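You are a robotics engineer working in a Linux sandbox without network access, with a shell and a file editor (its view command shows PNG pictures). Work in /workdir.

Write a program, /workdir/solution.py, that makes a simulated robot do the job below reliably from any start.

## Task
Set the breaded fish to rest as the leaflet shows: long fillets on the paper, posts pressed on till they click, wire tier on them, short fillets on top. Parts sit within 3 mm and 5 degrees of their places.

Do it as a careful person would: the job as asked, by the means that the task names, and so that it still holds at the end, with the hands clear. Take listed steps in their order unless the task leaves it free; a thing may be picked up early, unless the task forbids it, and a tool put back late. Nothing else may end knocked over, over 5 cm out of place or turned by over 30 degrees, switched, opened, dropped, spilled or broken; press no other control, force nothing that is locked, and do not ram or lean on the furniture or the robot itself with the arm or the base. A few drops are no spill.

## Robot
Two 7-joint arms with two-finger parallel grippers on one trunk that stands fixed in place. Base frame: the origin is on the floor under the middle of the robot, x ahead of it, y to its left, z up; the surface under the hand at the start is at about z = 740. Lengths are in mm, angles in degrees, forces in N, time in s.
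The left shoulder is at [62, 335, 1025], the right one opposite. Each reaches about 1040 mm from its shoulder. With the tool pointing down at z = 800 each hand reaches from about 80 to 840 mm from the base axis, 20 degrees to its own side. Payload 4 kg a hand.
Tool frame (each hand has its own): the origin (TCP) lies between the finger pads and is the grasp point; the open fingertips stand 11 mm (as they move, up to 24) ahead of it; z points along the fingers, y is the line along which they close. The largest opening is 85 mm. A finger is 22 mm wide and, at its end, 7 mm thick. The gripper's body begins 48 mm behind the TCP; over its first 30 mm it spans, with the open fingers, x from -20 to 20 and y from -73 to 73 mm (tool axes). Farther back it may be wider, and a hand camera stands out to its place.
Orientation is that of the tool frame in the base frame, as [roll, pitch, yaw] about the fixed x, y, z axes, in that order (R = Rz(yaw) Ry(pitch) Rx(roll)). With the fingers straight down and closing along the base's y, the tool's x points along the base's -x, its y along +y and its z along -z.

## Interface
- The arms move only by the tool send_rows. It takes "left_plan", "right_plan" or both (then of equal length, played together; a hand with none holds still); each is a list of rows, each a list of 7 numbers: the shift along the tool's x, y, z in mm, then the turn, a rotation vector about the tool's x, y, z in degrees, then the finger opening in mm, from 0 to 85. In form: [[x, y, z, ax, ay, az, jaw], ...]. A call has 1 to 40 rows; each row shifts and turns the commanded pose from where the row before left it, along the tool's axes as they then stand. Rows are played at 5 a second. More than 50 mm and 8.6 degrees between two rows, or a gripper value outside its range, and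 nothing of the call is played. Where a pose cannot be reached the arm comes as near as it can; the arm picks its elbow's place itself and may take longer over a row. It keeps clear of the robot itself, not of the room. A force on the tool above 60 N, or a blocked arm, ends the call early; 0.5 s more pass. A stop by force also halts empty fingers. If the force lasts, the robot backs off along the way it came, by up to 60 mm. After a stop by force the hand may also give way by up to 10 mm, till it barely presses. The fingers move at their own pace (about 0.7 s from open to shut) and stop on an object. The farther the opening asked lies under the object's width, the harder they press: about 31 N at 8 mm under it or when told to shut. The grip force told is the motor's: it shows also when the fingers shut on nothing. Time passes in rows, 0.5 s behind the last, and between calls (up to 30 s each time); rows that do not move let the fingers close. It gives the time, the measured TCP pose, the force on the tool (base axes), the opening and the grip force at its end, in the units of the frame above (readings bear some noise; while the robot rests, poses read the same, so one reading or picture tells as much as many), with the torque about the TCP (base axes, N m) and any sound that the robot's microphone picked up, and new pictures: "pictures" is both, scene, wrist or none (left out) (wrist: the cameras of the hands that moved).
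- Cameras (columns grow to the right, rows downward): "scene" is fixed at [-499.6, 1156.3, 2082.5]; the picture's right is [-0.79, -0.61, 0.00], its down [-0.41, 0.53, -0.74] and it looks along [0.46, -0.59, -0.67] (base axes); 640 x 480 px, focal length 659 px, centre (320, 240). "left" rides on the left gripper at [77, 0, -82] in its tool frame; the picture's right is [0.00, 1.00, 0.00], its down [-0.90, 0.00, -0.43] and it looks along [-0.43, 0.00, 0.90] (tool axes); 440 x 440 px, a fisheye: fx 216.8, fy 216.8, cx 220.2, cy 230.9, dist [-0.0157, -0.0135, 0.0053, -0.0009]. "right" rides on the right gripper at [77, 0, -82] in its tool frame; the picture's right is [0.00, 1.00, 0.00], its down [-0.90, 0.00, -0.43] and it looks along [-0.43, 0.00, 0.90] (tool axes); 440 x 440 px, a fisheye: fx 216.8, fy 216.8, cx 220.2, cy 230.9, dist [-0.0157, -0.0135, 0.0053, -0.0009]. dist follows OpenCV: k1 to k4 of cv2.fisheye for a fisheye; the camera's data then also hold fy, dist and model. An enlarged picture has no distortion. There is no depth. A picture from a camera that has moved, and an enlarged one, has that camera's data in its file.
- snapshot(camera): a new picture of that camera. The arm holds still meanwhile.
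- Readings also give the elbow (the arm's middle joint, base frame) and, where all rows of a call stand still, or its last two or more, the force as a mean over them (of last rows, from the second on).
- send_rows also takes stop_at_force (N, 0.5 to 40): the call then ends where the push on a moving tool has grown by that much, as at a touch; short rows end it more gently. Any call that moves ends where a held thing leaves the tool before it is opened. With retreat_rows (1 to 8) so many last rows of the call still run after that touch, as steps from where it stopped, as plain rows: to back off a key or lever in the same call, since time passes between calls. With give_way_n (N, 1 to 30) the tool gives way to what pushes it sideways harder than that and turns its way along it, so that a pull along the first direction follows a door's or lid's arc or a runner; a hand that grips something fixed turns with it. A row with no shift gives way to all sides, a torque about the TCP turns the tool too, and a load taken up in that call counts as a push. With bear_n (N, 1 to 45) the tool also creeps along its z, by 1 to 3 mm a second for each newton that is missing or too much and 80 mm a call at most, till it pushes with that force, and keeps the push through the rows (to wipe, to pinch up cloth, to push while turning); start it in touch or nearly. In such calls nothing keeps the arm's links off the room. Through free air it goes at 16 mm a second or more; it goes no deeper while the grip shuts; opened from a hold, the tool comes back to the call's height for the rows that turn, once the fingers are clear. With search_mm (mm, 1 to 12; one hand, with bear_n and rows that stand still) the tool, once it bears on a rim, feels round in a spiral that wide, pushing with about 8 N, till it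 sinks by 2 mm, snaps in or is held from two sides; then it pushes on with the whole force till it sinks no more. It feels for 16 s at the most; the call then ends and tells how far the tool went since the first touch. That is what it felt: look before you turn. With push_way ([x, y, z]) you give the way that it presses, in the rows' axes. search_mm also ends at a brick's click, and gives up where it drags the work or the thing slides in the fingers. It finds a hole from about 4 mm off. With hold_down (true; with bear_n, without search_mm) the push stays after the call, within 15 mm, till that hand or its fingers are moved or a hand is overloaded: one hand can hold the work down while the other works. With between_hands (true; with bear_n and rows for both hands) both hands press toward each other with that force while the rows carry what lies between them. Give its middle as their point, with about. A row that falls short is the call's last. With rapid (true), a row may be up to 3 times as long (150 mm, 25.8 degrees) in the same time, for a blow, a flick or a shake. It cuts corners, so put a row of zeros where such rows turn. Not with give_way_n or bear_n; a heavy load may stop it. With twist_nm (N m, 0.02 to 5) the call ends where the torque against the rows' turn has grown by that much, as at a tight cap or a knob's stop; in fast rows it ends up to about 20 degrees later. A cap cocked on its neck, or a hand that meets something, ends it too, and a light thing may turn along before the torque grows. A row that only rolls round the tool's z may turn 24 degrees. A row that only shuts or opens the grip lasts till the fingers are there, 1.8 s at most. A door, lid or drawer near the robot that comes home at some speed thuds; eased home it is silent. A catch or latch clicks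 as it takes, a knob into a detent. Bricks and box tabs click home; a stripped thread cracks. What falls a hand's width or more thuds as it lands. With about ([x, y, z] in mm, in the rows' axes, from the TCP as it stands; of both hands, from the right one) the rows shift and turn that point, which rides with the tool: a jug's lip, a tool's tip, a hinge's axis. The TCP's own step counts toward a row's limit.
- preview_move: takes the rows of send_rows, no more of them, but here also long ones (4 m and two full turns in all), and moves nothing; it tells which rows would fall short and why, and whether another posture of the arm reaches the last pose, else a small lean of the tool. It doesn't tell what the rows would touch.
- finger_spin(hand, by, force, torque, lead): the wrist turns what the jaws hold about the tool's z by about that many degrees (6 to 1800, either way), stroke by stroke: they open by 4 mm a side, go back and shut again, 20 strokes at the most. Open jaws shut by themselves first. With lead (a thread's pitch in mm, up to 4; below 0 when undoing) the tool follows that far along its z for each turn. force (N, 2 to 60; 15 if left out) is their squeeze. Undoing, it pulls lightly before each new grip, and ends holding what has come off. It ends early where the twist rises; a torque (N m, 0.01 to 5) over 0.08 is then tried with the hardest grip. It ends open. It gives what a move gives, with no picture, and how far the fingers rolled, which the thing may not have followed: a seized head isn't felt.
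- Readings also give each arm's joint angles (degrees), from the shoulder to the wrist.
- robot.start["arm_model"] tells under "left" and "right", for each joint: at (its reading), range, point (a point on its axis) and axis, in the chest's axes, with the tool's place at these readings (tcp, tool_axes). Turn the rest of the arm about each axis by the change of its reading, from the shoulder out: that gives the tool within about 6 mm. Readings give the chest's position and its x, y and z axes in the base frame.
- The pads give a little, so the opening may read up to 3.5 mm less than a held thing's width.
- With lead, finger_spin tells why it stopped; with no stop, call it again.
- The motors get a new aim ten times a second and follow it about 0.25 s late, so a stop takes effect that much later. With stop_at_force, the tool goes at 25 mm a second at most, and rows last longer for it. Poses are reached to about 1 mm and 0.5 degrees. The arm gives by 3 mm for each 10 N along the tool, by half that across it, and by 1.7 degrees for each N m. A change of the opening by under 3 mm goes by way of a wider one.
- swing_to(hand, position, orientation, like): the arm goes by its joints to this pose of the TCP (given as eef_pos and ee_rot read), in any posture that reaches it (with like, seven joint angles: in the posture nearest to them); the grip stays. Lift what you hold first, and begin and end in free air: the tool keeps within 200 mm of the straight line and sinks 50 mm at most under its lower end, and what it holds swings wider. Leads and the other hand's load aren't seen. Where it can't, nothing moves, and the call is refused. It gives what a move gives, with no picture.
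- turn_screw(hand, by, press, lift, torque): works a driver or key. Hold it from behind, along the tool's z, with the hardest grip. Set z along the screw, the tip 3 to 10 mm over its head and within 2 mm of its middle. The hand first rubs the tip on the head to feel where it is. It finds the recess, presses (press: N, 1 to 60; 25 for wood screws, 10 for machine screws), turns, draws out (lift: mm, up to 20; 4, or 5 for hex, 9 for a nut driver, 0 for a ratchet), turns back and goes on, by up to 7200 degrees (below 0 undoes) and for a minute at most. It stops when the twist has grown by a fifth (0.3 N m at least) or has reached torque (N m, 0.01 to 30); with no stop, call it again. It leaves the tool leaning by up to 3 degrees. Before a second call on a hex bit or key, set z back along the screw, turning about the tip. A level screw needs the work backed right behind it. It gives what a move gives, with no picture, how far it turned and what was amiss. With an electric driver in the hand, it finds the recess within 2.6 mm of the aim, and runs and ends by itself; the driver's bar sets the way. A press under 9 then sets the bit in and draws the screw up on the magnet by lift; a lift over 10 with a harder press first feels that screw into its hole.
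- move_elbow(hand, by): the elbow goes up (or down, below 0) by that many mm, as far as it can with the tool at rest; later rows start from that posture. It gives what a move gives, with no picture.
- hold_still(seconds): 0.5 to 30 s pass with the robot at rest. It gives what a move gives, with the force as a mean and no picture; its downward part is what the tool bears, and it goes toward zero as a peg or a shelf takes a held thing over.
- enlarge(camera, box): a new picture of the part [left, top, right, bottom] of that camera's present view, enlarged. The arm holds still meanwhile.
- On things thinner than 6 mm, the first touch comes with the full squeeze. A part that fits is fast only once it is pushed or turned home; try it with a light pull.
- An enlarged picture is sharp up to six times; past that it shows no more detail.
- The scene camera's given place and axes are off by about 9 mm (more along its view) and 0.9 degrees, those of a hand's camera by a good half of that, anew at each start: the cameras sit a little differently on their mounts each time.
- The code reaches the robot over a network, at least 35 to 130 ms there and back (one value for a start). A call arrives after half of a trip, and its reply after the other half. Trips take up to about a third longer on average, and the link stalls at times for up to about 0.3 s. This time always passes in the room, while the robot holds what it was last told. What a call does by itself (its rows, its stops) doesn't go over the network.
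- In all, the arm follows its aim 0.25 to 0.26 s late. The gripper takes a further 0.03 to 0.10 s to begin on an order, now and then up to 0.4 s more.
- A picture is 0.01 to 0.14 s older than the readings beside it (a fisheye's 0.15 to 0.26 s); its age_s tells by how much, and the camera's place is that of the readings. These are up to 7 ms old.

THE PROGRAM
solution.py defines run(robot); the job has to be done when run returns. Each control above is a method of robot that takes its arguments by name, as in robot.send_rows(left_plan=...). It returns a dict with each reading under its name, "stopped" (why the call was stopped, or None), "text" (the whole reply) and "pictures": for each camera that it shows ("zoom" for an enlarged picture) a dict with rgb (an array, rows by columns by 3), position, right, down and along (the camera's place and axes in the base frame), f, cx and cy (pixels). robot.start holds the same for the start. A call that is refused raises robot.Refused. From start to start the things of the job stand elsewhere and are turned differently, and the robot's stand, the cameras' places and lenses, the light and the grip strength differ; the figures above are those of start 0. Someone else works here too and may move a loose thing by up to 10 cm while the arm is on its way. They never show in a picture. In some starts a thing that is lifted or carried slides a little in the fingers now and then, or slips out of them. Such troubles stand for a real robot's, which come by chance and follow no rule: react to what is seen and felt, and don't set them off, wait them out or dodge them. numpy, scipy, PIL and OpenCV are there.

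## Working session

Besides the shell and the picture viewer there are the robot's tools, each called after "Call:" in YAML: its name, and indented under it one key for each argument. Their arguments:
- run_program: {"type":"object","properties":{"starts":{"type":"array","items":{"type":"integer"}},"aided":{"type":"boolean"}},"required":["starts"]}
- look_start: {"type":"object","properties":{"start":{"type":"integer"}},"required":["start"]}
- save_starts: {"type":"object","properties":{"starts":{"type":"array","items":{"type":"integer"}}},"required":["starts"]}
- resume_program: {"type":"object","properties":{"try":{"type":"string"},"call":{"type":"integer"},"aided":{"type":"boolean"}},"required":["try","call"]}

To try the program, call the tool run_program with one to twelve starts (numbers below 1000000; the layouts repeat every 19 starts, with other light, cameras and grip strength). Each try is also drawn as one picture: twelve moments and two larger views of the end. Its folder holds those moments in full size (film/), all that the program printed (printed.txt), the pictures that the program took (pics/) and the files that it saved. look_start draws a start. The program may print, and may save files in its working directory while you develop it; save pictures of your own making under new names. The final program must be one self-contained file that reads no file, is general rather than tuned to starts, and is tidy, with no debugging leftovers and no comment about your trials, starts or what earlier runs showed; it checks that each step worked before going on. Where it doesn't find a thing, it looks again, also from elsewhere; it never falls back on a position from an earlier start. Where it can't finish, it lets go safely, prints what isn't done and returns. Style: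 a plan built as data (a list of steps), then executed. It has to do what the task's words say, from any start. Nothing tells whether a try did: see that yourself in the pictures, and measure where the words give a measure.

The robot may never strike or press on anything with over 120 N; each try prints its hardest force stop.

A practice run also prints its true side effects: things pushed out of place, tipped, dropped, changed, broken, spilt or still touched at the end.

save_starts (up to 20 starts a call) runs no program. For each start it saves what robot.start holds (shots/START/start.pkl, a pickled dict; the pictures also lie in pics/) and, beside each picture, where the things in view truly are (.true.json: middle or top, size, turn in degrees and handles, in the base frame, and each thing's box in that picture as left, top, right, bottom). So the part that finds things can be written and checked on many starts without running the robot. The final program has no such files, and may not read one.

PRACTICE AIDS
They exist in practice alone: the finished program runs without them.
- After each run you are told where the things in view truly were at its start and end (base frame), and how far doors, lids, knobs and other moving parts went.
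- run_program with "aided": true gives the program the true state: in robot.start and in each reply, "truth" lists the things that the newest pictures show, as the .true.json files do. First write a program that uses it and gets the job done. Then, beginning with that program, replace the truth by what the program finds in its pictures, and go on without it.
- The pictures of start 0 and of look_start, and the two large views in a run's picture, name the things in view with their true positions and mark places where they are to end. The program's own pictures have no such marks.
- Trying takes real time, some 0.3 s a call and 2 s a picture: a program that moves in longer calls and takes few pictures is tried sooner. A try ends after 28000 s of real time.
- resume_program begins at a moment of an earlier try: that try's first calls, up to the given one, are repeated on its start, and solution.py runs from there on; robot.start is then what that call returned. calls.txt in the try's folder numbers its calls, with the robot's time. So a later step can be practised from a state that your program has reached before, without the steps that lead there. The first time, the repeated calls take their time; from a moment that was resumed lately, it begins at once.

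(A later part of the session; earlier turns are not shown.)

View /workdir/runs/035_start326/film.png

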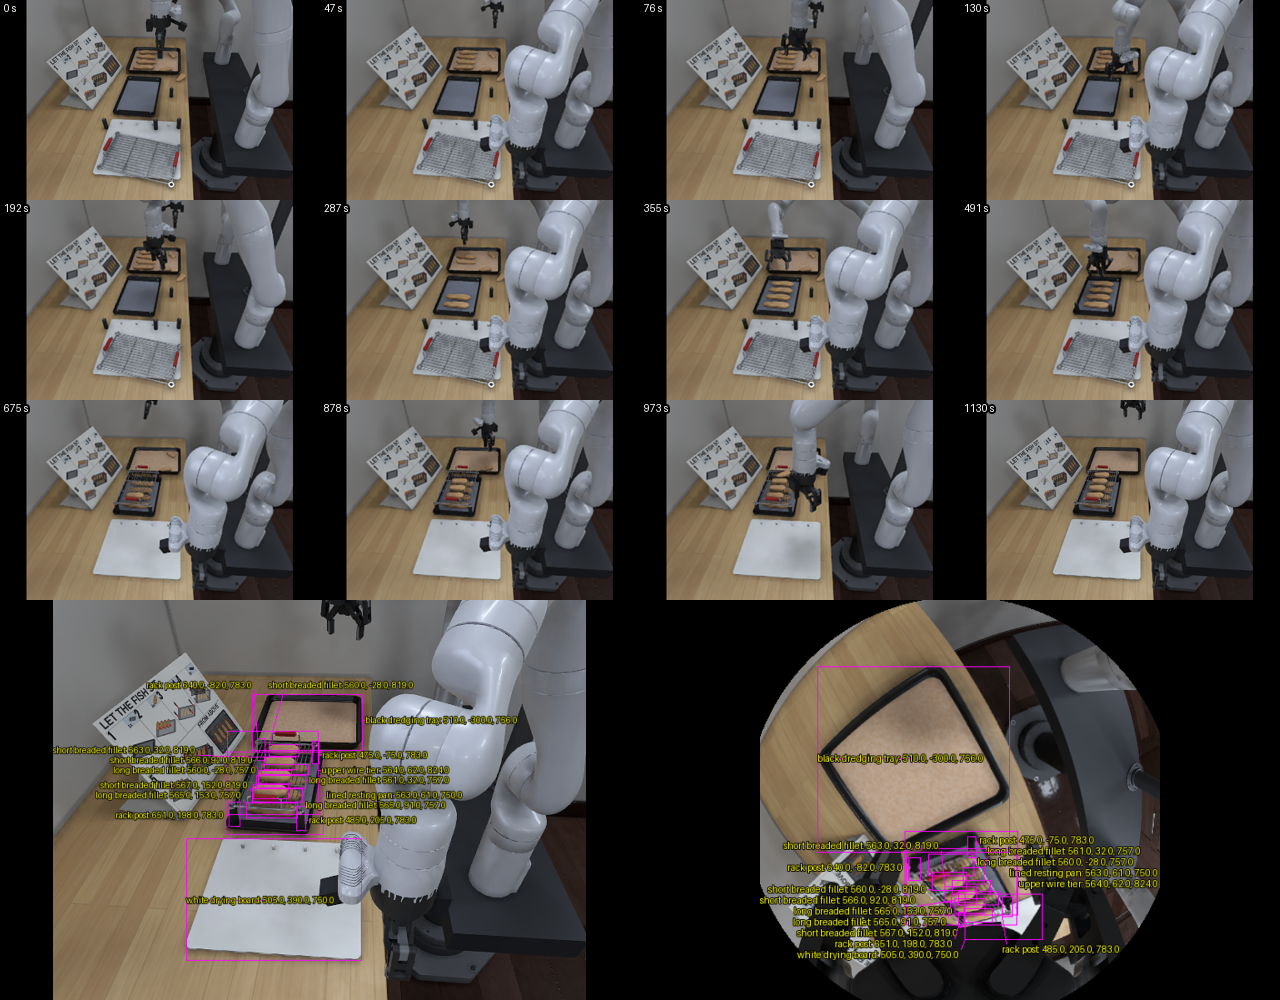

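Call:
run_program:
  starts: [328,329,330,331,332,333,334,335,336,337,338,339]

```text
start 328: the program ran to its end; ended at 1665 s after 966 calls; force stops 0; side effects: none; picture: runs/036_start328/film.png
truly, at the start (base frame, mm): lined resting pan middle [428.0, 110.0, 750.0], turned -86.0 degrees; upper wire tier middle [444.0, 482.0, 769.0], turned -1.0 degrees; long breaded fillet middle [526.0, -148.0, 762.0], turned -87.0 degrees; long breaded fillet middle [518.0, -216.0, 762.0], turned 88.0 degrees; long breaded fillet middle [526.0, -284.0, 762.0], turned -92.0 degrees; long breaded fillet middle [518.0, -352.0, 762.0], turned 93.0 degrees; short breaded fillet middle [379.0, -148.0, 762.0], turned -87.0 degrees; short breaded fillet middle [356.0, -375.0, 762.0], turned -72.0 degrees; short breaded fillet middle [379.0, -284.0, 762.0], turned -92.0 degrees; short breaded fillet middle [508.0, -445.0, 750.0], turned -144.0 degrees; rack post middle [275.0, 103.0, 776.0], turned 50.0 degrees; rack post middle [655.0, 426.0, 776.0], turned -26.0 degrees; rack post middle [647.0, 358.0, 776.0], turned 93.0 degrees; rack post middle [502.0, 358.0, 784.0], turned -49.0 degrees; black dredging tray middle [460.0, -250.0, 756.0], turned -90.0 degrees; resting stand leaflet middle [806.0, -7.0, 873.0], turned -77.0 degrees
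truly, at the end (base frame, mm): lined resting pan middle [428.0, 110.0, 750.0], turned -86.0 degrees; upper wire tier middle [442.0, 483.0, 769.0], turned 1.0 degrees; long breaded fillet middle [426.0, 141.0, 757.0], turned -86.0 degrees; long breaded fillet middle [435.0, 21.0, 757.0], turned -85.0 degrees; long breaded fillet middle [429.0, 80.0, 757.0], turned -85.0 degrees; long breaded fillet middle [421.0, 200.0, 757.0], turned -86.0 degrees; short breaded fillet middle [379.0, -148.0, 762.0], turned -87.0 degrees; short breaded fillet middle [356.0, -375.0, 762.0], turned -72.0 degrees; short breaded fillet middle [379.0, -284.0, 762.0], turned -92.0 degrees; short breaded fillet middle [508.0, -445.0, 750.0], turned -144.0 degrees; rack post middle [334.0, 243.0, 783.0], turned 55.0 degrees; rack post middle [356.0, -36.0, 783.0], turned -81.0 degrees; rack post middle [522.0, -23.0, 783.0], turned 52.0 degrees; rack post middle [500.0, 256.0, 783.0], turned -59.0 degrees; white drying board middle [443.0, 447.0, 750.0], turned -91.0 degrees; black dredging tray middle [460.0, -250.0, 756.0], turned -90.0 degrees
set the wire tier on the posts: the tier swung down in the fingers
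set the wire tier on the posts: the tier swung down in the fingers
set the wire tier on the posts: the tier swung down in the fingers
set the wire tier on the posts: the tier swung down in the fingers
set the wire tier on the posts: the tier swung down in the fingers
set the wire tier on the posts: the tier swung down in the fingers
set the wire tier on the posts: the tier swung down in the fingers
Not done: set the wire tier on the posts, and the 6 steps after it.

start 329: the program ran to its end; ended at 1139 s after 591 calls; force stops 0; side effects: none; picture: runs/036_start329/film.png
truly, at the start (base frame, mm): lined resting pan middle [515.0, 155.0, 750.0], turned -90.0 degrees; upper wire tier middle [544.0, 595.0, 769.0], turned -110.0 degrees; long breaded fillet middle [626.0, -107.0, 762.0], turned -143.0 degrees; long breaded fillet middle [408.0, -379.0, 750.0], turned 83.0 degrees; long breaded fillet middle [576.0, -234.0, 762.0], turned -92.0 degrees; long breaded fillet middle [568.0, -302.0, 762.0], turned 93.0 degrees; short breaded fillet middle [429.0, -98.0, 762.0], turned -87.0 degrees; short breaded fillet middle [421.0, -166.0, 762.0], turned 88.0 degrees; short breaded fillet middle [429.0, -234.0, 762.0], turned -92.0 degrees; short breaded fillet middle [421.0, -302.0, 762.0], turned 93.0 degrees; rack post middle [689.0, 254.0, 776.0], turned 54.0 degrees; rack post middle [366.0, 205.0, 776.0], turned 46.0 degrees; rack post middle [702.0, 176.0, 776.0], turned 128.0 degrees; rack post middle [365.0, 388.0, 784.0], turned 97.0 degrees; black dredging tray middle [510.0, -200.0, 756.0], turned -90.0 degrees
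truly, at the end (base frame, mm): lined resting pan middle [515.0, 155.0, 750.0], turned -90.0 degrees; upper wire tier middle [516.0, 156.0, 824.0], turned -90.0 degrees; long breaded fillet middle [515.0, 245.0, 757.0], turned -90.0 degrees; long breaded fillet middle [514.0, 65.0, 757.0], turned -91.0 degrees; long breaded fillet middle [515.0, 185.0, 757.0], turned -90.0 degrees; long breaded fillet middle [515.0, 125.0, 757.0], turned -90.0 degrees; short breaded fillet middle [516.0, 246.0, 819.0], turned -89.0 degrees; short breaded fillet middle [516.0, 65.0, 819.0], turned -90.0 degrees; short breaded fillet middle [516.0, 125.0, 819.0], turned -90.0 degrees; short breaded fillet middle [515.0, 184.0, 819.0], turned -90.0 degrees; rack post middle [598.0, 295.0, 783.0], turned 57.0 degrees; rack post middle [432.0, 295.0, 783.0], turned 57.0 degrees; rack post middle [598.0, 15.0, 783.0], turned 114.0 degrees; rack post middle [432.0, 15.0, 783.0], turned 57.0 degrees; white drying board middle [517.0, 492.0, 750.0], turned -92.0 degrees; black dredging tray middle [510.0, -200.0, 756.0], turned -90.0 degrees
lay long fillet 3 on the paper: the right arm was stopped: stopped in row 7 (right hand): the held thing left the tool; the commanded pose is now the measured one
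lay short fillet 1 on the tier: the left arm was stopped: stopped in row 7 (left hand): the held thing left the tool; the commanded pose is now the measured one
The fish is set to rest.

start 330: the program ran to its end; ended at 1003 s after 524 calls; force stops 0; side effects: none; picture: runs/036_start330/film.png
truly, at the start (base frame, mm): lined resting pan middle [599.0, 60.0, 750.0], turned -86.0 degrees; upper wire tier middle [557.0, 489.0, 769.0], turned -104.0 degrees; long breaded fillet middle [655.0, -249.0, 762.0], turned 66.0 degrees; long breaded fillet middle [487.0, -295.0, 762.0], turned -128.0 degrees; long breaded fillet middle [641.0, -495.0, 750.0], turned 99.0 degrees; long breaded fillet middle [652.0, -390.0, 762.0], turned 121.0 degrees; short breaded fillet middle [479.0, -198.0, 762.0], turned -87.0 degrees; short breaded fillet middle [402.0, -64.0, 750.0], turned -10.0 degrees; short breaded fillet middle [420.0, -474.0, 750.0], turned -83.0 degrees; short breaded fillet middle [471.0, -402.0, 762.0], turned 93.0 degrees; rack post middle [405.0, 150.0, 776.0], turned 57.0 degrees; rack post middle [403.0, 334.0, 784.0], turned -83.0 degrees; rack post middle [748.0, 221.0, 776.0], turned 173.0 degrees; rack post middle [745.0, 285.0, 776.0], turned -74.0 degrees; black dredging tray middle [560.0, -300.0, 756.0], turned -90.0 degrees; white drying board middle [534.0, 405.0, 750.0], turned -93.0 degrees
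truly, at the end (base frame, mm): lined resting pan middle [599.0, 60.0, 750.0], turned -86.0 degrees; upper wire tier middle [599.0, 62.0, 824.0], turned -86.0 degrees; long breaded fillet middle [592.0, 150.0, 757.0], turned -86.0 degrees; long breaded fillet middle [600.0, 29.0, 757.0], turned -86.0 degrees; long breaded fillet middle [604.0, -31.0, 757.0], turned -86.0 degrees; long breaded fillet middle [596.0, 90.0, 757.0], turned -87.0 degrees; short breaded fillet middle [592.0, 150.0, 819.0], turned -86.0 degrees; short breaded fillet middle [601.0, 31.0, 819.0], turned -86.0 degrees; short breaded fillet middle [605.0, -28.0, 819.0], turned -86.0 degrees; short breaded fillet middle [596.0, 91.0, 819.0], turned -86.0 degrees; rack post middle [506.0, 193.0, 783.0], turned 46.0 degrees; rack post middle [526.0, -86.0, 783.0], turned -122.0 degrees; rack post middle [672.0, 205.0, 783.0], turned 178.0 degrees; rack post middle [691.0, -74.0, 783.0], turned -69.0 degrees; white drying board middle [534.0, 405.0, 750.0], turned -93.0 degrees; black dredging tray middle [560.0, -300.0, 756.0], turned -90.0 degrees
lay short fillet 1 on the tier: the left arm was stopped: stopped in row 7 (left hand): the held thing left the tool; the commanded pose is now the measured one
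The fish is set to rest.

start 331: the program ran to its end; ended at 961 s after 517 calls; force stops 0; side effects: none; picture: runs/036_start331/film.png
truly, at the start (base frame, mm): lined resting pan middle [642.0, 151.0, 750.0], turned -88.0 degrees; upper wire tier middle [562.0, 615.0, 769.0], turned -178.0 degrees; long breaded fillet middle [676.0, -98.0, 762.0], turned -87.0 degrees; long breaded fillet middle [648.0, -175.0, 762.0], turned 87.0 degrees; long breaded fillet middle [641.0, -290.0, 762.0], turned -86.0 degrees; long breaded fillet middle [682.0, -396.0, 750.0], turned 116.0 degrees; short breaded fillet middle [419.0, -60.0, 750.0], turned 3.0 degrees; short breaded fillet middle [437.0, 127.0, 750.0], turned -171.0 degrees; short breaded fillet middle [512.0, -181.0, 762.0], turned -118.0 degrees; short breaded fillet middle [531.0, -396.0, 750.0], turned -145.0 degrees; rack post middle [426.0, 279.0, 776.0], turned 159.0 degrees; rack post middle [459.0, 217.0, 776.0], turned -101.0 degrees; rack post middle [725.0, 387.0, 784.0], turned -62.0 degrees; rack post middle [435.0, 322.0, 776.0], turned -170.0 degrees; black dredging tray middle [610.0, -200.0, 756.0], turned -90.0 degrees
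truly, at the end (base frame, mm): lined resting pan middle [643.0, 151.0, 750.0], turned -88.0 degrees; upper wire tier middle [643.0, 151.0, 824.0], turned 92.0 degrees; long breaded fillet middle [640.0, 241.0, 757.0], turned -88.0 degrees; long breaded fillet middle [644.0, 120.0, 757.0], turned -88.0 degrees; long breaded fillet middle [642.0, 181.0, 757.0], turned -88.0 degrees; long breaded fillet middle [646.0, 61.0, 757.0], turned -88.0 degrees; short breaded fillet middle [646.0, 61.0, 819.0], turned -88.0 degrees; short breaded fillet middle [640.0, 242.0, 819.0], turned -88.0 degrees; short breaded fillet middle [642.0, 181.0, 819.0], turned -88.0 degrees; short breaded fillet middle [643.0, 121.0, 819.0], turned -88.0 degrees; rack post middle [730.0, 14.0, 783.0], turned 114.0 degrees; rack post middle [555.0, 288.0, 783.0], turned -84.0 degrees; rack post middle [721.0, 294.0, 783.0], turned -75.0 degrees; rack post middle [564.0, 8.0, 783.0], turned 162.0 degrees; white drying board middle [605.0, 490.0, 750.0], turned -90.0 degrees; black dredging tray middle [610.0, -200.0, 756.0], turned -90.0 degrees
The fish is set to rest.

start 332: the program ran to its end; ended at 812 s after 466 calls; force stops 0; side effects: none; picture: runs/036_start332/film.png
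truly, at the start (base frame, mm): lined resting pan middle [591.0, 115.0, 750.0], turned -89.0 degrees; upper wire tier middle [513.0, 558.0, 769.0], turned -177.0 degrees; long breaded fillet middle [626.0, -148.0, 762.0], turned -87.0 degrees; long breaded fillet middle [618.0, -216.0, 762.0], turned 88.0 degrees; long breaded fillet middle [489.0, -449.0, 750.0], turned 86.0 degrees; long breaded fillet middle [618.0, -318.0, 762.0], turned -109.0 degrees; short breaded fillet middle [410.0, -45.0, 750.0], turned -159.0 degrees; short breaded fillet middle [433.0, -171.0, 762.0], turned -137.0 degrees; short breaded fillet middle [479.0, -284.0, 762.0], turned -92.0 degrees; short breaded fillet middle [471.0, -352.0, 762.0], turned 93.0 degrees; rack post middle [360.0, 303.0, 776.0], turned 154.0 degrees; rack post middle [742.0, 355.0, 776.0], turned -171.0 degrees; rack post middle [424.0, 159.0, 776.0], turned 110.0 degrees; rack post middle [482.0, 316.0, 784.0], turned 145.0 degrees; black dredging tray middle [560.0, -250.0, 756.0], turned -90.0 degrees; white drying board middle [555.0, 440.0, 750.0], turned -90.0 degrees
truly, at the end (base frame, mm): lined resting pan middle [591.0, 115.0, 750.0], turned -89.0 degrees; upper wire tier middle [591.0, 117.0, 824.0], turned -89.0 degrees; long breaded fillet middle [593.0, 85.0, 757.0], turned -88.0 degrees; long breaded fillet middle [591.0, 147.0, 757.0], turned -89.0 degrees; long breaded fillet middle [594.0, 25.0, 757.0], turned -89.0 degrees; long breaded fillet middle [589.0, 206.0, 757.0], turned -89.0 degrees; short breaded fillet middle [590.0, 206.0, 819.0], turned -88.0 degrees; short breaded fillet middle [591.0, 146.0, 819.0], turned -89.0 degrees; short breaded fillet middle [594.0, 26.0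, 819.0], turned -89.0 degrees; short breaded fillet middle [593.0, 86.0, 819.0], turned -89.0 degrees; rack post middle [511.0, -26.0, 783.0], turned 125.0 degrees; rack post middle [671.0, 257.0, 783.0], turned 175.0 degrees; rack post middle [677.0, -23.0, 783.0], turned 81.0 degrees; rack post middle [505.0, 253.0, 783.0], turned 131.0 degrees; white drying board middle [555.0, 440.0, 750.0], turned -90.0 degrees; black dredging tray middle [560.0, -250.0, 756.0], turned -90.0 degrees
The fish is set to rest.

start 333: the program ran to its end; ended at 915 s after 517 calls; force stops 0; side effects: none; picture: runs/036_start333/film.png
truly, at the start (base frame, mm): lined resting pan middle [635.0, -1.0, 750.0], turned -94.0 degrees; upper wire tier middle [759.0, 378.0, 769.0], turned 172.0 degrees; long breaded fillet middle [676.0, -248.0, 762.0], turned -87.0 degrees; long breaded fillet middle [668.0, -316.0, 762.0], turned 88.0 degrees; long breaded fillet middle [676.0, -384.0, 762.0], turned -92.0 degrees; long breaded fillet middle [668.0, -452.0, 762.0], turned 93.0 degrees; short breaded fillet middle [462.0, -149.0, 750.0], turned 172.0 degrees; short breaded fillet middle [495.0, -301.0, 762.0], turned -50.0 degrees; short breaded fillet middle [529.0, -384.0, 762.0], turned -92.0 degrees; short breaded fillet middle [565.0, -548.0, 750.0], turned -79.0 degrees; rack post middle [545.0, 313.0, 784.0], turned -142.0 degrees; rack post middle [446.0, 142.0, 776.0], turned 9.0 degrees; rack post middle [809.0, 9.0, 776.0], turned 45.0 degrees; rack post middle [662.0, 214.0, 784.0], turned 161.0 degrees; black dredging tray middle [610.0, -350.0, 756.0], turned -90.0 degrees
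truly, at the end (base frame, mm): lined resting pan middle [635.0, -1.0, 750.0], turned -94.0 degrees; upper wire tier middle [636.0, -1.0, 824.0], turned 87.0 degrees; long breaded fillet middle [636.0, 31.0, 757.0], turned -93.0 degrees; long breaded fillet middle [633.0, -32.0, 757.0], turned -93.0 degrees; long breaded fillet middle [630.0, -91.0, 757.0], turned -93.0 degrees; long breaded fillet middle [641.0, 89.0, 757.0], turned -94.0 degrees; short breaded fillet middle [631.0, -92.0, 819.0], turned -94.0 degrees; short breaded fillet middle [637.0, 28.0, 819.0], turned -94.0 degrees; short breaded fillet middle [635.0, -31.0, 819.0], turned -94.0 degrees; short breaded fillet middle [641.0, 89.0, 819.0], turned -94.0 degrees; rack post middle [544.0, -135.0, 783.0], turned 170.0 degrees; rack post middle [561.0, 144.0, 783.0], turned 5.0 degrees; rack post middle [710.0, -146.0, 783.0], turned 71.0 degrees; rack post middle [727.0, 134.0, 783.0], turned 157.0 degrees; black dredging tray middle [610.0, -350.0, 756.0], turned -90.0 degrees; white drying board middle [630.0, 343.0, 750.0], turned -88.0 degrees
The fish is set to rest.

start 334: the program ran to its end; ended at 1386 s after 737 calls; force stops 0; side effects: none; picture: runs/036_start334/film.png
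truly, at the start (base frame, mm): lined resting pan middle [565.0, 5.0, 750.0], turned -90.0 degrees; upper wire tier middle [538.0, 418.0, 769.0], turned -177.0 degrees; long breaded fillet middle [626.0, -248.0, 762.0], turned -87.0 degrees; long breaded fillet middle [618.0, -316.0, 762.0], turned 88.0 degrees; long breaded fillet middle [626.0, -384.0, 762.0], turned -92.0 degrees; long breaded fillet middle [625.0, -467.0, 762.0], turned 92.0 degrees; short breaded fillet middle [452.0, -258.0, 762.0], turned 67.0 degrees; short breaded fillet middle [394.0, -128.0, 750.0], turned 36.0 degrees; short breaded fillet middle [443.0, -547.0, 750.0], turned 127.0 degrees; short breaded fillet middle [471.0, -452.0, 762.0], turned 93.0 degrees; rack post middle [401.0, 153.0, 776.0], turned 15.0 degrees; rack post middle [427.0, -22.0, 776.0], turned 79.0 degrees; rack post middle [741.0, 173.0, 776.0], turned 168.0 degrees; rack post middle [476.0, 292.0, 784.0], turned -152.0 degrees; black dredging tray middle [560.0, -350.0, 756.0], turned -90.0 degrees; white drying board middle [586.0, 353.0, 750.0], turned -88.0 degrees
truly, at the end (base frame, mm): lined resting pan middle [565.0, 5.0, 750.0], turned -90.0 degrees; upper wire tier middle [566.0, 5.0, 824.0], turned -90.0 degrees; long breaded fillet middle [566.0, 96.0, 757.0], turned -90.0 degrees; long breaded fillet middle [565.0, -25.0, 757.0], turned -89.0 degrees; long breaded fillet middle [565.0, 36.0, 757.0], turned -90.0 degrees; long breaded fillet middle [564.0, -85.0, 757.0], turned -90.0 degrees; short breaded fillet middle [566.0, 34.0, 819.0], turned -90.0 degrees; short breaded fillet middle [566.0, -85.0, 819.0], turned -90.0 degrees; short breaded fillet middle [565.0, -25.0, 819.0], turned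 -90.0 degrees; short breaded fillet middle [565.0, 96.0, 819.0], turned -90.0 degrees; rack post middle [482.0, 145.0, 783.0], turned 15.0 degrees; rack post middle [482.0, -135.0, 783.0], turned 60.0 degrees; rack post middle [648.0, 145.0, 783.0], turned 168.0 degrees; rack post middle [648.0, -135.0, 783.0], turned 163.0 degrees; black dredging tray middle [560.0, -350.0, 756.0], turned -90.0 degrees; white drying board middle [586.0, 353.0, 750.0], turned -88.0 degrees
press post 3 on till it clicks: a post slipped out of the fingers
lay short fillet 3 on the tier: the right arm was stopped: stopped in row 8 (right hand): the held thing left the tool; the commanded pose is now the measured one
The fish is set to rest.

start 335: the program ran to its end; ended at 1037 s after 566 calls; force stops 0; side effects: none; picture: runs/036_start335/film.png
truly, at the start (base frame, mm): lined resting pan middle [468.0, 71.0, 750.0], turned -163.0 degrees; upper wire tier middle [463.0, 557.0, 769.0], turned 79.0 degrees; long breaded fillet middle [526.0, -148.0, 762.0], turned -87.0 degrees; long breaded fillet middle [518.0, -216.0, 762.0], turned 88.0 degrees; long breaded fillet middle [525.0, -361.0, 762.0], turned -93.0 degrees; long breaded fillet middle [501.0, -431.0, 750.0], turned -93.0 degrees; short breaded fillet middle [391.0, -122.0, 762.0], turned 96.0 degrees; short breaded fillet middle [371.0, -216.0, 762.0], turned 88.0 degrees; short breaded fillet middle [379.0, -284.0, 762.0], turned -92.0 degrees; short breaded fillet middle [349.0, -374.0, 762.0], turned -113.0 degrees; rack post middle [473.0, 319.0, 784.0], turned -144.0 degrees; rack post middle [376.0, 360.0, 784.0], turned 102.0 degrees; rack post middle [296.0, 252.0, 776.0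], turned 74.0 degrees; rack post middle [652.0, 371.0, 776.0], turned -33.0 degrees; black dredging tray middle [460.0, -250.0, 756.0], turned -90.0 degrees; resting stand leaflet middle [787.0, 218.0, 873.0], turned -93.0 degrees
truly, at the end (base frame, mm): lined resting pan middle [468.0, 71.0, 750.0], turned -163.0 degrees; upper wire tier middle [469.0, 71.0, 824.0], turned 17.0 degrees; long breaded fillet middle [497.0, 81.0, 757.0], turned -163.0 degrees; long breaded fillet middle [554.0, 99.0, 757.0], turned -163.0 degrees; long breaded fillet middle [439.0, 62.0, 757.0], turned -163.0 degrees; long breaded fillet middle [383.0, 46.0, 757.0], turned -163.0 degrees; short breaded fillet middle [381.0, 45.0, 819.0], turned -163.0 degrees; short breaded fillet middle [554.0, 98.0, 819.0], turned -163.0 degrees; short breaded fillet middle [499.0, 79.0, 819.0], turned -163.0 degrees; short breaded fillet middle [441.0, 63.0, 819.0], turned -163.0 degrees; rack post middle [626.0, 33.0, 783.0], turned -172.0 degrees; rack post middle [310.0, 109.0, 783.0], turned 59.0 degrees; rack post middle [359.0, -49.0, 783.0], turned 45.0 degrees; rack post middle [578.0, 192.0, 783.0], turned -46.0 degrees; white drying board middle [448.0, 452.0, 750.0], turned -88.0 degrees; black dredging tray middle [460.0, -250.0, 756.0], turned -90.0 degrees
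lay short fillet 2 on the tier: the right arm was stopped: stopped in row 12 (right hand): the held thing left the tool; the commanded pose is now the measured one
The fish is set to rest.

start 336: the program ran to its end; ended at 950 s after 520 calls; force stops 0; side effects: none; picture: runs/036_start336/film.png
truly, at the start (base frame, mm): lined resting pan middle [458.0, 140.0, 750.0], turned -180.0 degrees; upper wire tier middle [577.0, 554.0, 769.0], turned 146.0 degrees; long breaded fillet middle [576.0, -148.0, 762.0], turned -87.0 degrees; long breaded fillet middle [615.0, -36.0, 750.0], turned -100.0 degrees; long breaded fillet middle [576.0, -284.0, 762.0], turned -92.0 degrees; long breaded fillet middle [568.0, -352.0, 762.0], turned 93.0 degrees; short breaded fillet middle [429.0, -148.0, 762.0], turned -87.0 degrees; short breaded fillet middle [421.0, -216.0, 762.0], turned 88.0 degrees; short breaded fillet middle [429.0, -284.0, 762.0], turned -92.0 degrees; short breaded fillet middle [410.0, -359.0, 762.0], turned -125.0 degrees; rack post middle [535.0, 288.0, 776.0], turned -126.0 degrees; rack post middle [663.0, 225.0, 776.0], turned -175.0 degrees; rack post middle [376.0, 358.0, 784.0], turned 1.0 degrees; rack post middle [655.0, 287.0, 776.0], turned -53.0 degrees; black dredging tray middle [510.0, -250.0, 756.0], turned -90.0 degrees; white drying board middle [526.0, 459.0, 750.0], turned -89.0 degrees
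truly, at the end (base frame, mm): lined resting pan middle [459.0, 140.0, 750.0], turned -180.0 degrees; upper wire tier middle [458.0, 141.0, 824.0], turned -180.0 degrees; long breaded fillet middle [369.0, 140.0, 757.0], turned -179.0 degrees; long breaded fillet middle [549.0, 139.0, 757.0], turned -180.0 degrees; long breaded fillet middle [429.0, 140.0, 757.0], turned -179.0 degrees; long breaded fillet middle [490.0, 140.0, 757.0], turned -180.0 degrees; short breaded fillet middle [548.0, 140.0, 819.0], turned -179.0 degrees; short breaded fillet middle [368.0, 140.0, 819.0], turned -180.0 degrees; short breaded fillet middle [429.0, 139.0, 819.0], turned -180.0 degrees; short breaded fillet middle [488.0, 140.0, 819.0], turned -179.0 degrees; rack post middle [318.0, 222.0, 783.0], turned -141.0 degrees; rack post middle [599.0, 57.0, 783.0], turned 170.0 degrees; rack post middle [319.0, 56.0, 783.0], turned -44.0 degrees; rack post middle [598.0, 223.0, 783.0], turned -53.0 degrees; white drying board middle [526.0, 459.0, 750.0], turned -89.0 degrees; black dredging tray middle [510.0, -250.0, 756.0], turned -90.0 degrees
The fish is set to rest.

start 337: the program ran to its end; ended at 855 s after 465 calls; force stops 0; side effects: none; picture: runs/036_start337/film.png
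truly, at the start (base frame, mm): lined resting pan middle [563.0, 126.0, 750.0], turned -180.0 degrees; upper wire tier middle [660.0, 478.0, 769.0], turned 174.0 degrees; long breaded fillet middle [661.0, -176.0, 762.0], turned 83.0 degrees; long breaded fillet middle [668.0, -266.0, 762.0], turned 88.0 degrees; long breaded fillet middle [667.0, -83.0, 750.0], turned -68.0 degrees; long breaded fillet middle [668.0, -402.0, 762.0], turned 93.0 degrees; short breaded fillet middle [529.0, -198.0, 762.0], turned -87.0 degrees; short breaded fillet middle [418.0, -387.0, 750.0], turned 4.0 degrees; short breaded fillet middle [526.0, -300.0, 762.0], turned 130.0 degrees; short breaded fillet middle [587.0, -489.0, 750.0], turned -123.0 degrees; rack post middle [651.0, 284.0, 784.0], turned -19.0 degrees; rack post middle [432.0, 268.0, 776.0], turned -143.0 degrees; rack post middle [760.0, -4.0, 776.0], turned 125.0 degrees; rack post middle [426.0, 348.0, 776.0], turned 23.0 degrees; black dredging tray middle [610.0, -300.0, 756.0], turned -90.0 degrees
truly, at the end (base frame, mm): lined resting pan middle [563.0, 126.0, 750.0], turned -180.0 degrees; upper wire tier middle [563.0, 127.0, 824.0], turned -179.0 degrees; long breaded fillet middle [473.0, 125.0, 757.0], turned -179.0 degrees; long breaded fillet middle [533.0, 126.0, 757.0], turned -180.0 degrees; long breaded fillet middle [653.0, 126.0, 757.0], turned -180.0 degrees; long breaded fillet middle [593.0, 126.0, 757.0], turned -179.0 degrees; short breaded fillet middle [653.0, 126.0, 819.0], turned 180.0 degrees; short breaded fillet middle [473.0, 125.0, 819.0], turned -180.0 degrees; short breaded fillet middle [593.0, 127.0, 819.0], turned -180.0 degrees; short breaded fillet middle [533.0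, 126.0, 819.0], turned -180.0 degrees; rack post middle [702.0, 210.0, 783.0], turned -19.0 degrees; rack post middle [423.0, 42.0, 783.0], turned -172.0 degrees; rack post middle [703.0, 44.0, 783.0], turned 126.0 degrees; rack post middle [422.0, 208.0, 783.0], turned 8.0 degrees; black dredging tray middle [610.0, -300.0, 756.0], turned -90.0 degrees; white drying board middle [627.0, 399.0, 750.0], turned -89.0 degrees
The fish is set to rest.

start 338: the program ran to its end; ended at 833 s after 463 calls; force stops 0; side effects: none; picture: runs/036_start338/film.png
truly, at the start (base frame, mm): lined resting pan middle [594.0, 155.0, 750.0], turned -88.0 degrees; upper wire tier middle [621.0, 577.0, 769.0], turned 153.0 degrees; long breaded fillet middle [626.0, -98.0, 762.0], turned -87.0 degrees; long breaded fillet middle [641.0, -166.0, 762.0], turned -83.0 degrees; long breaded fillet middle [592.0, -399.0, 750.0], turned 91.0 degrees; long breaded fillet middle [638.0, -299.0, 762.0], turned -94.0 degrees; short breaded fillet middle [422.0, -104.0, 762.0], turned 5.0 degrees; short breaded fillet middle [392.0, 44.0, 750.0], turned 62.0 degrees; short breaded fillet middle [473.0, -216.0, 762.0], turned -61.0 degrees; short breaded fillet middle [449.0, -392.0, 750.0], turned 127.0 degrees; rack post middle [368.0, 417.0, 776.0], turned 121.0 degrees; rack post middle [739.0, 319.0, 776.0], turned 171.0 degrees; rack post middle [407.0, 273.0, 776.0], turned 94.0 degrees; rack post middle [380.0, 346.0, 776.0], turned -42.0 degrees; black dredging tray middle [560.0, -200.0, 756.0], turned -90.0 degrees; white drying board middle [567.0, 504.0, 750.0], turned -93.0 degrees
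truly, at the end (base frame, mm): lined resting pan middle [594.0, 155.0, 750.0], turned -88.0 degrees; upper wire tier middle [594.0, 156.0, 824.0], turned 92.0 degrees; long breaded fillet middle [590.0, 245.0, 757.0], turned -87.0 degrees; long breaded fillet middle [594.0, 125.0, 757.0], turned -87.0 degrees; long breaded fillet middle [598.0, 66.0, 757.0], turned -88.0 degrees; long breaded fillet middle [593.0, 185.0, 757.0], turned -87.0 degrees; short breaded fillet middle [598.0, 66.0, 819.0], turned -88.0 degrees; short breaded fillet middle [590.0, 246.0, 819.0], turned -88.0 degrees; short breaded fillet middle [595.0, 125.0, 819.0], turned -88.0 degrees; short breaded fillet middle [593.0, 186.0, 819.0], turned -87.0 degrees; rack post middle [517.0, 11.0, 783.0], turned 78.0 degrees; rack post middle [671.0, 298.0, 783.0], turned 173.0 degrees; rack post middle [505.0, 291.0, 783.0], turned 99.0 degrees; rack post middle [683.0, 18.0, 783.0], turned -22.0 degrees; white drying board middle [567.0, 504.0, 750.0], turned -93.0 degrees; black dredging tray middle [560.0, -200.0, 756.0], turned -90.0 degrees
The fish is set to rest.

start 339: the program ran to its end; ended at 800 s after 441 calls; force stops 0; side effects: none; picture: runs/036_start339/film.png
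truly, at the start (base frame, mm): lined resting pan middle [457.0, 100.0, 750.0], turned -179.0 degrees; upper wire tier middle [543.0, 565.0, 769.0], turned -12.0 degrees; long breaded fillet middle [534.0, -99.0, 762.0], turned -88.0 degrees; long breaded fillet middle [526.0, -167.0, 762.0], turned 87.0 degrees; long breaded fillet middle [533.0, -235.0, 762.0], turned -93.0 degrees; long breaded fillet middle [524.0, -303.0, 762.0], turned 92.0 degrees; short breaded fillet middle [399.0, -72.0, 762.0], turned -94.0 degrees; short breaded fillet middle [372.0, -141.0, 762.0], turned -87.0 degrees; short breaded fillet middle [386.0, -233.0, 762.0], turned -93.0 degrees; short breaded fillet middle [377.0, -301.0, 762.0], turned 92.0 degrees; rack post middle [521.0, 253.0, 776.0], turned -76.0 degrees; rack post middle [551.0, 298.0, 776.0], turned -104.0 degrees; rack post middle [469.0, 251.0, 776.0], turned -157.0 degrees; rack post middle [646.0, 244.0, 776.0], turned -5.0 degrees; black dredging tray middle [467.0, -200.0, 756.0], turned -91.0 degrees; resting stand leaflet middle [794.0, 114.0, 873.0], turned -86.0 degrees
truly, at the end (base frame, mm): lined resting pan middle [458.0, 99.0, 750.0], turned -179.0 degrees; upper wire tier middle [459.0, 99.0, 824.0], turned 2.0 degrees; long breaded fillet middle [547.0, 103.0, 757.0], turned -179.0 degrees; long breaded fillet middle [428.0, 99.0, 757.0], turned -179.0 degrees; long breaded fillet middle [488.0, 101.0, 757.0], turned -179.0 degrees; long breaded fillet middle [368.0, 98.0, 757.0], turned -179.0 degrees; short breaded fillet middle [368.0, 98.0, 819.0], turned -178.0 degrees; short breaded fillet middle [488.0, 100.0, 819.0], turned -179.0 degrees; short breaded fillet middle [548.0, 102.0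, 819.0], turned -179.0 degrees; short breaded fillet middle [428.0, 98.0, 819.0], turned -179.0 degrees; rack post middle [596.0, 186.0, 783.0], turned -75.0 degrees; rack post middle [316.0, 179.0, 783.0], turned -133.0 degrees; rack post middle [319.0, 13.0, 783.0], turned 159.0 degrees; rack post middle [599.0, 20.0, 783.0], turned -4.0 degrees; white drying board middle [454.0, 507.0, 750.0], turned -84.0 degrees; black dredging tray middle [467.0, -200.0, 756.0], turned -91.0 degrees
The fish is set to rest.
```

```bash
cd /workdir; ls dev | head -100; cmp solution.py dev/solution_035.py && echo same; wc -l dev/[a-h]_*.py; ls runs | tail -14
```

```text
a_core.py
an.py
b_arm.py
c_view.py
cam.py
d_fit.py
devtail.py
e_shapes.py
ed.py
exp_tier.py
f_scene.py
g_plan.py
h_job.py
inject.py
inject2.py
inject3.py
inject4.py
inject5.py
leaf.py
mk.sh
mkcal.py
mkset.py
mont.py
mounts.pkl
off.py
p1.py
p2.py
p3.py
p4.py
p5.py
probe_base.py
pv.py
rec.py
sets.py
show.py
solution_018.py
solution_025.py
solution_027.py
solution_028.py
solution_035.py
stock.py
t_a.py
t_ad.py
t_askew.py
t_b.py
t_cal.py
t_cal2.py
t_cal3.py
t_det.py
t_det2.py
t_det3.py
t_det4.py
t_det5.py
t_det6.py
t_droop.py
t_e.py
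t_e2.py
t_e3.py
t_edge.py
t_end.py
t_flip.py
t_h.py
t_ik.py
t_j.py
t_jt.py
t_l2.py
t_l3.py
t_lf.py
t_ly.py
t_m2.py
t_m3.py
t_m4.py
t_m5.py
t_m6.py
t_m7.py
t_model.py
t_mos.py
t_mv.py
t_n.py
t_order.py
t_p2.py
t_pic.py
t_plan.py
t_post.py
t_pp.py
t_pr.py
t_pr2.py
t_prof.py
t_push.py
t_pv.py
t_pw.py
t_px.py
t_py.py
t_pz.py
t_q.py
t_q2.py
t_q3.py
t_q4.py
t_q5.py
t_rel.py
same
  144 dev/a_core.py
  251 dev/b_arm.py
   58 dev/c_view.py
  187 dev/d_fit.py
  112 dev/e_shapes.py
  332 dev/f_scene.py
  181 dev/g_plan.py
  615 dev/h_job.py
 1880 total
035_start326
035_start327
036_start328
036_start329
036_start330
036_start331
036_start332
036_start333
036_start334
036_start335
036_start336
036_start337
036_start338
036_start339
```

```bash
cd /workdir; cat runs/036_start328/printed.txt; ls runs/036_start328 runs/036_start328/film; cat dev/mk.sh
```

```text
set the wire tier on the posts: the tier swung down in the fingers
set the wire tier on the posts: the tier swung down in the fingers
set the wire tier on the posts: the tier swung down in the fingers
set the wire tier on the posts: the tier swung down in the fingers
set the wire tier on the posts: the tier swung down in the fingers
set the wire tier on the posts: the tier swung down in the fingers
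set the wire tier on the posts: the tier swung down in the fingers
Not done: set the wire tier on the posts, and the 6 steps after it.
runs/036_start328:
calls.txt
film
film.png
pics
printed.txt
solution.py

runs/036_start328/film:
00_0s.png
01_56s.png
02_98s.png
03_167s.png
04_263s.png
05_414s.png
06_570s.png
07_824s.png
08_967s.png
09_1199s.png
10_1401s.png
11_1665s.png
#!/bin/bash
cd /workdir/dev; cat a_core.py b_arm.py c_view.py d_fit.py e_shapes.py f_scene.py g_plan.py h_job.py > ../solution.py
[ "$1" = final ] || cat devtail.py >> ../solution.py
case "$1" in inject*) cat $1.py >> ../solution.py;; esac
python3 -c "import ast;ast.parse(open('/workdir/solution.py').read())"; wc -l ../solution.py
```

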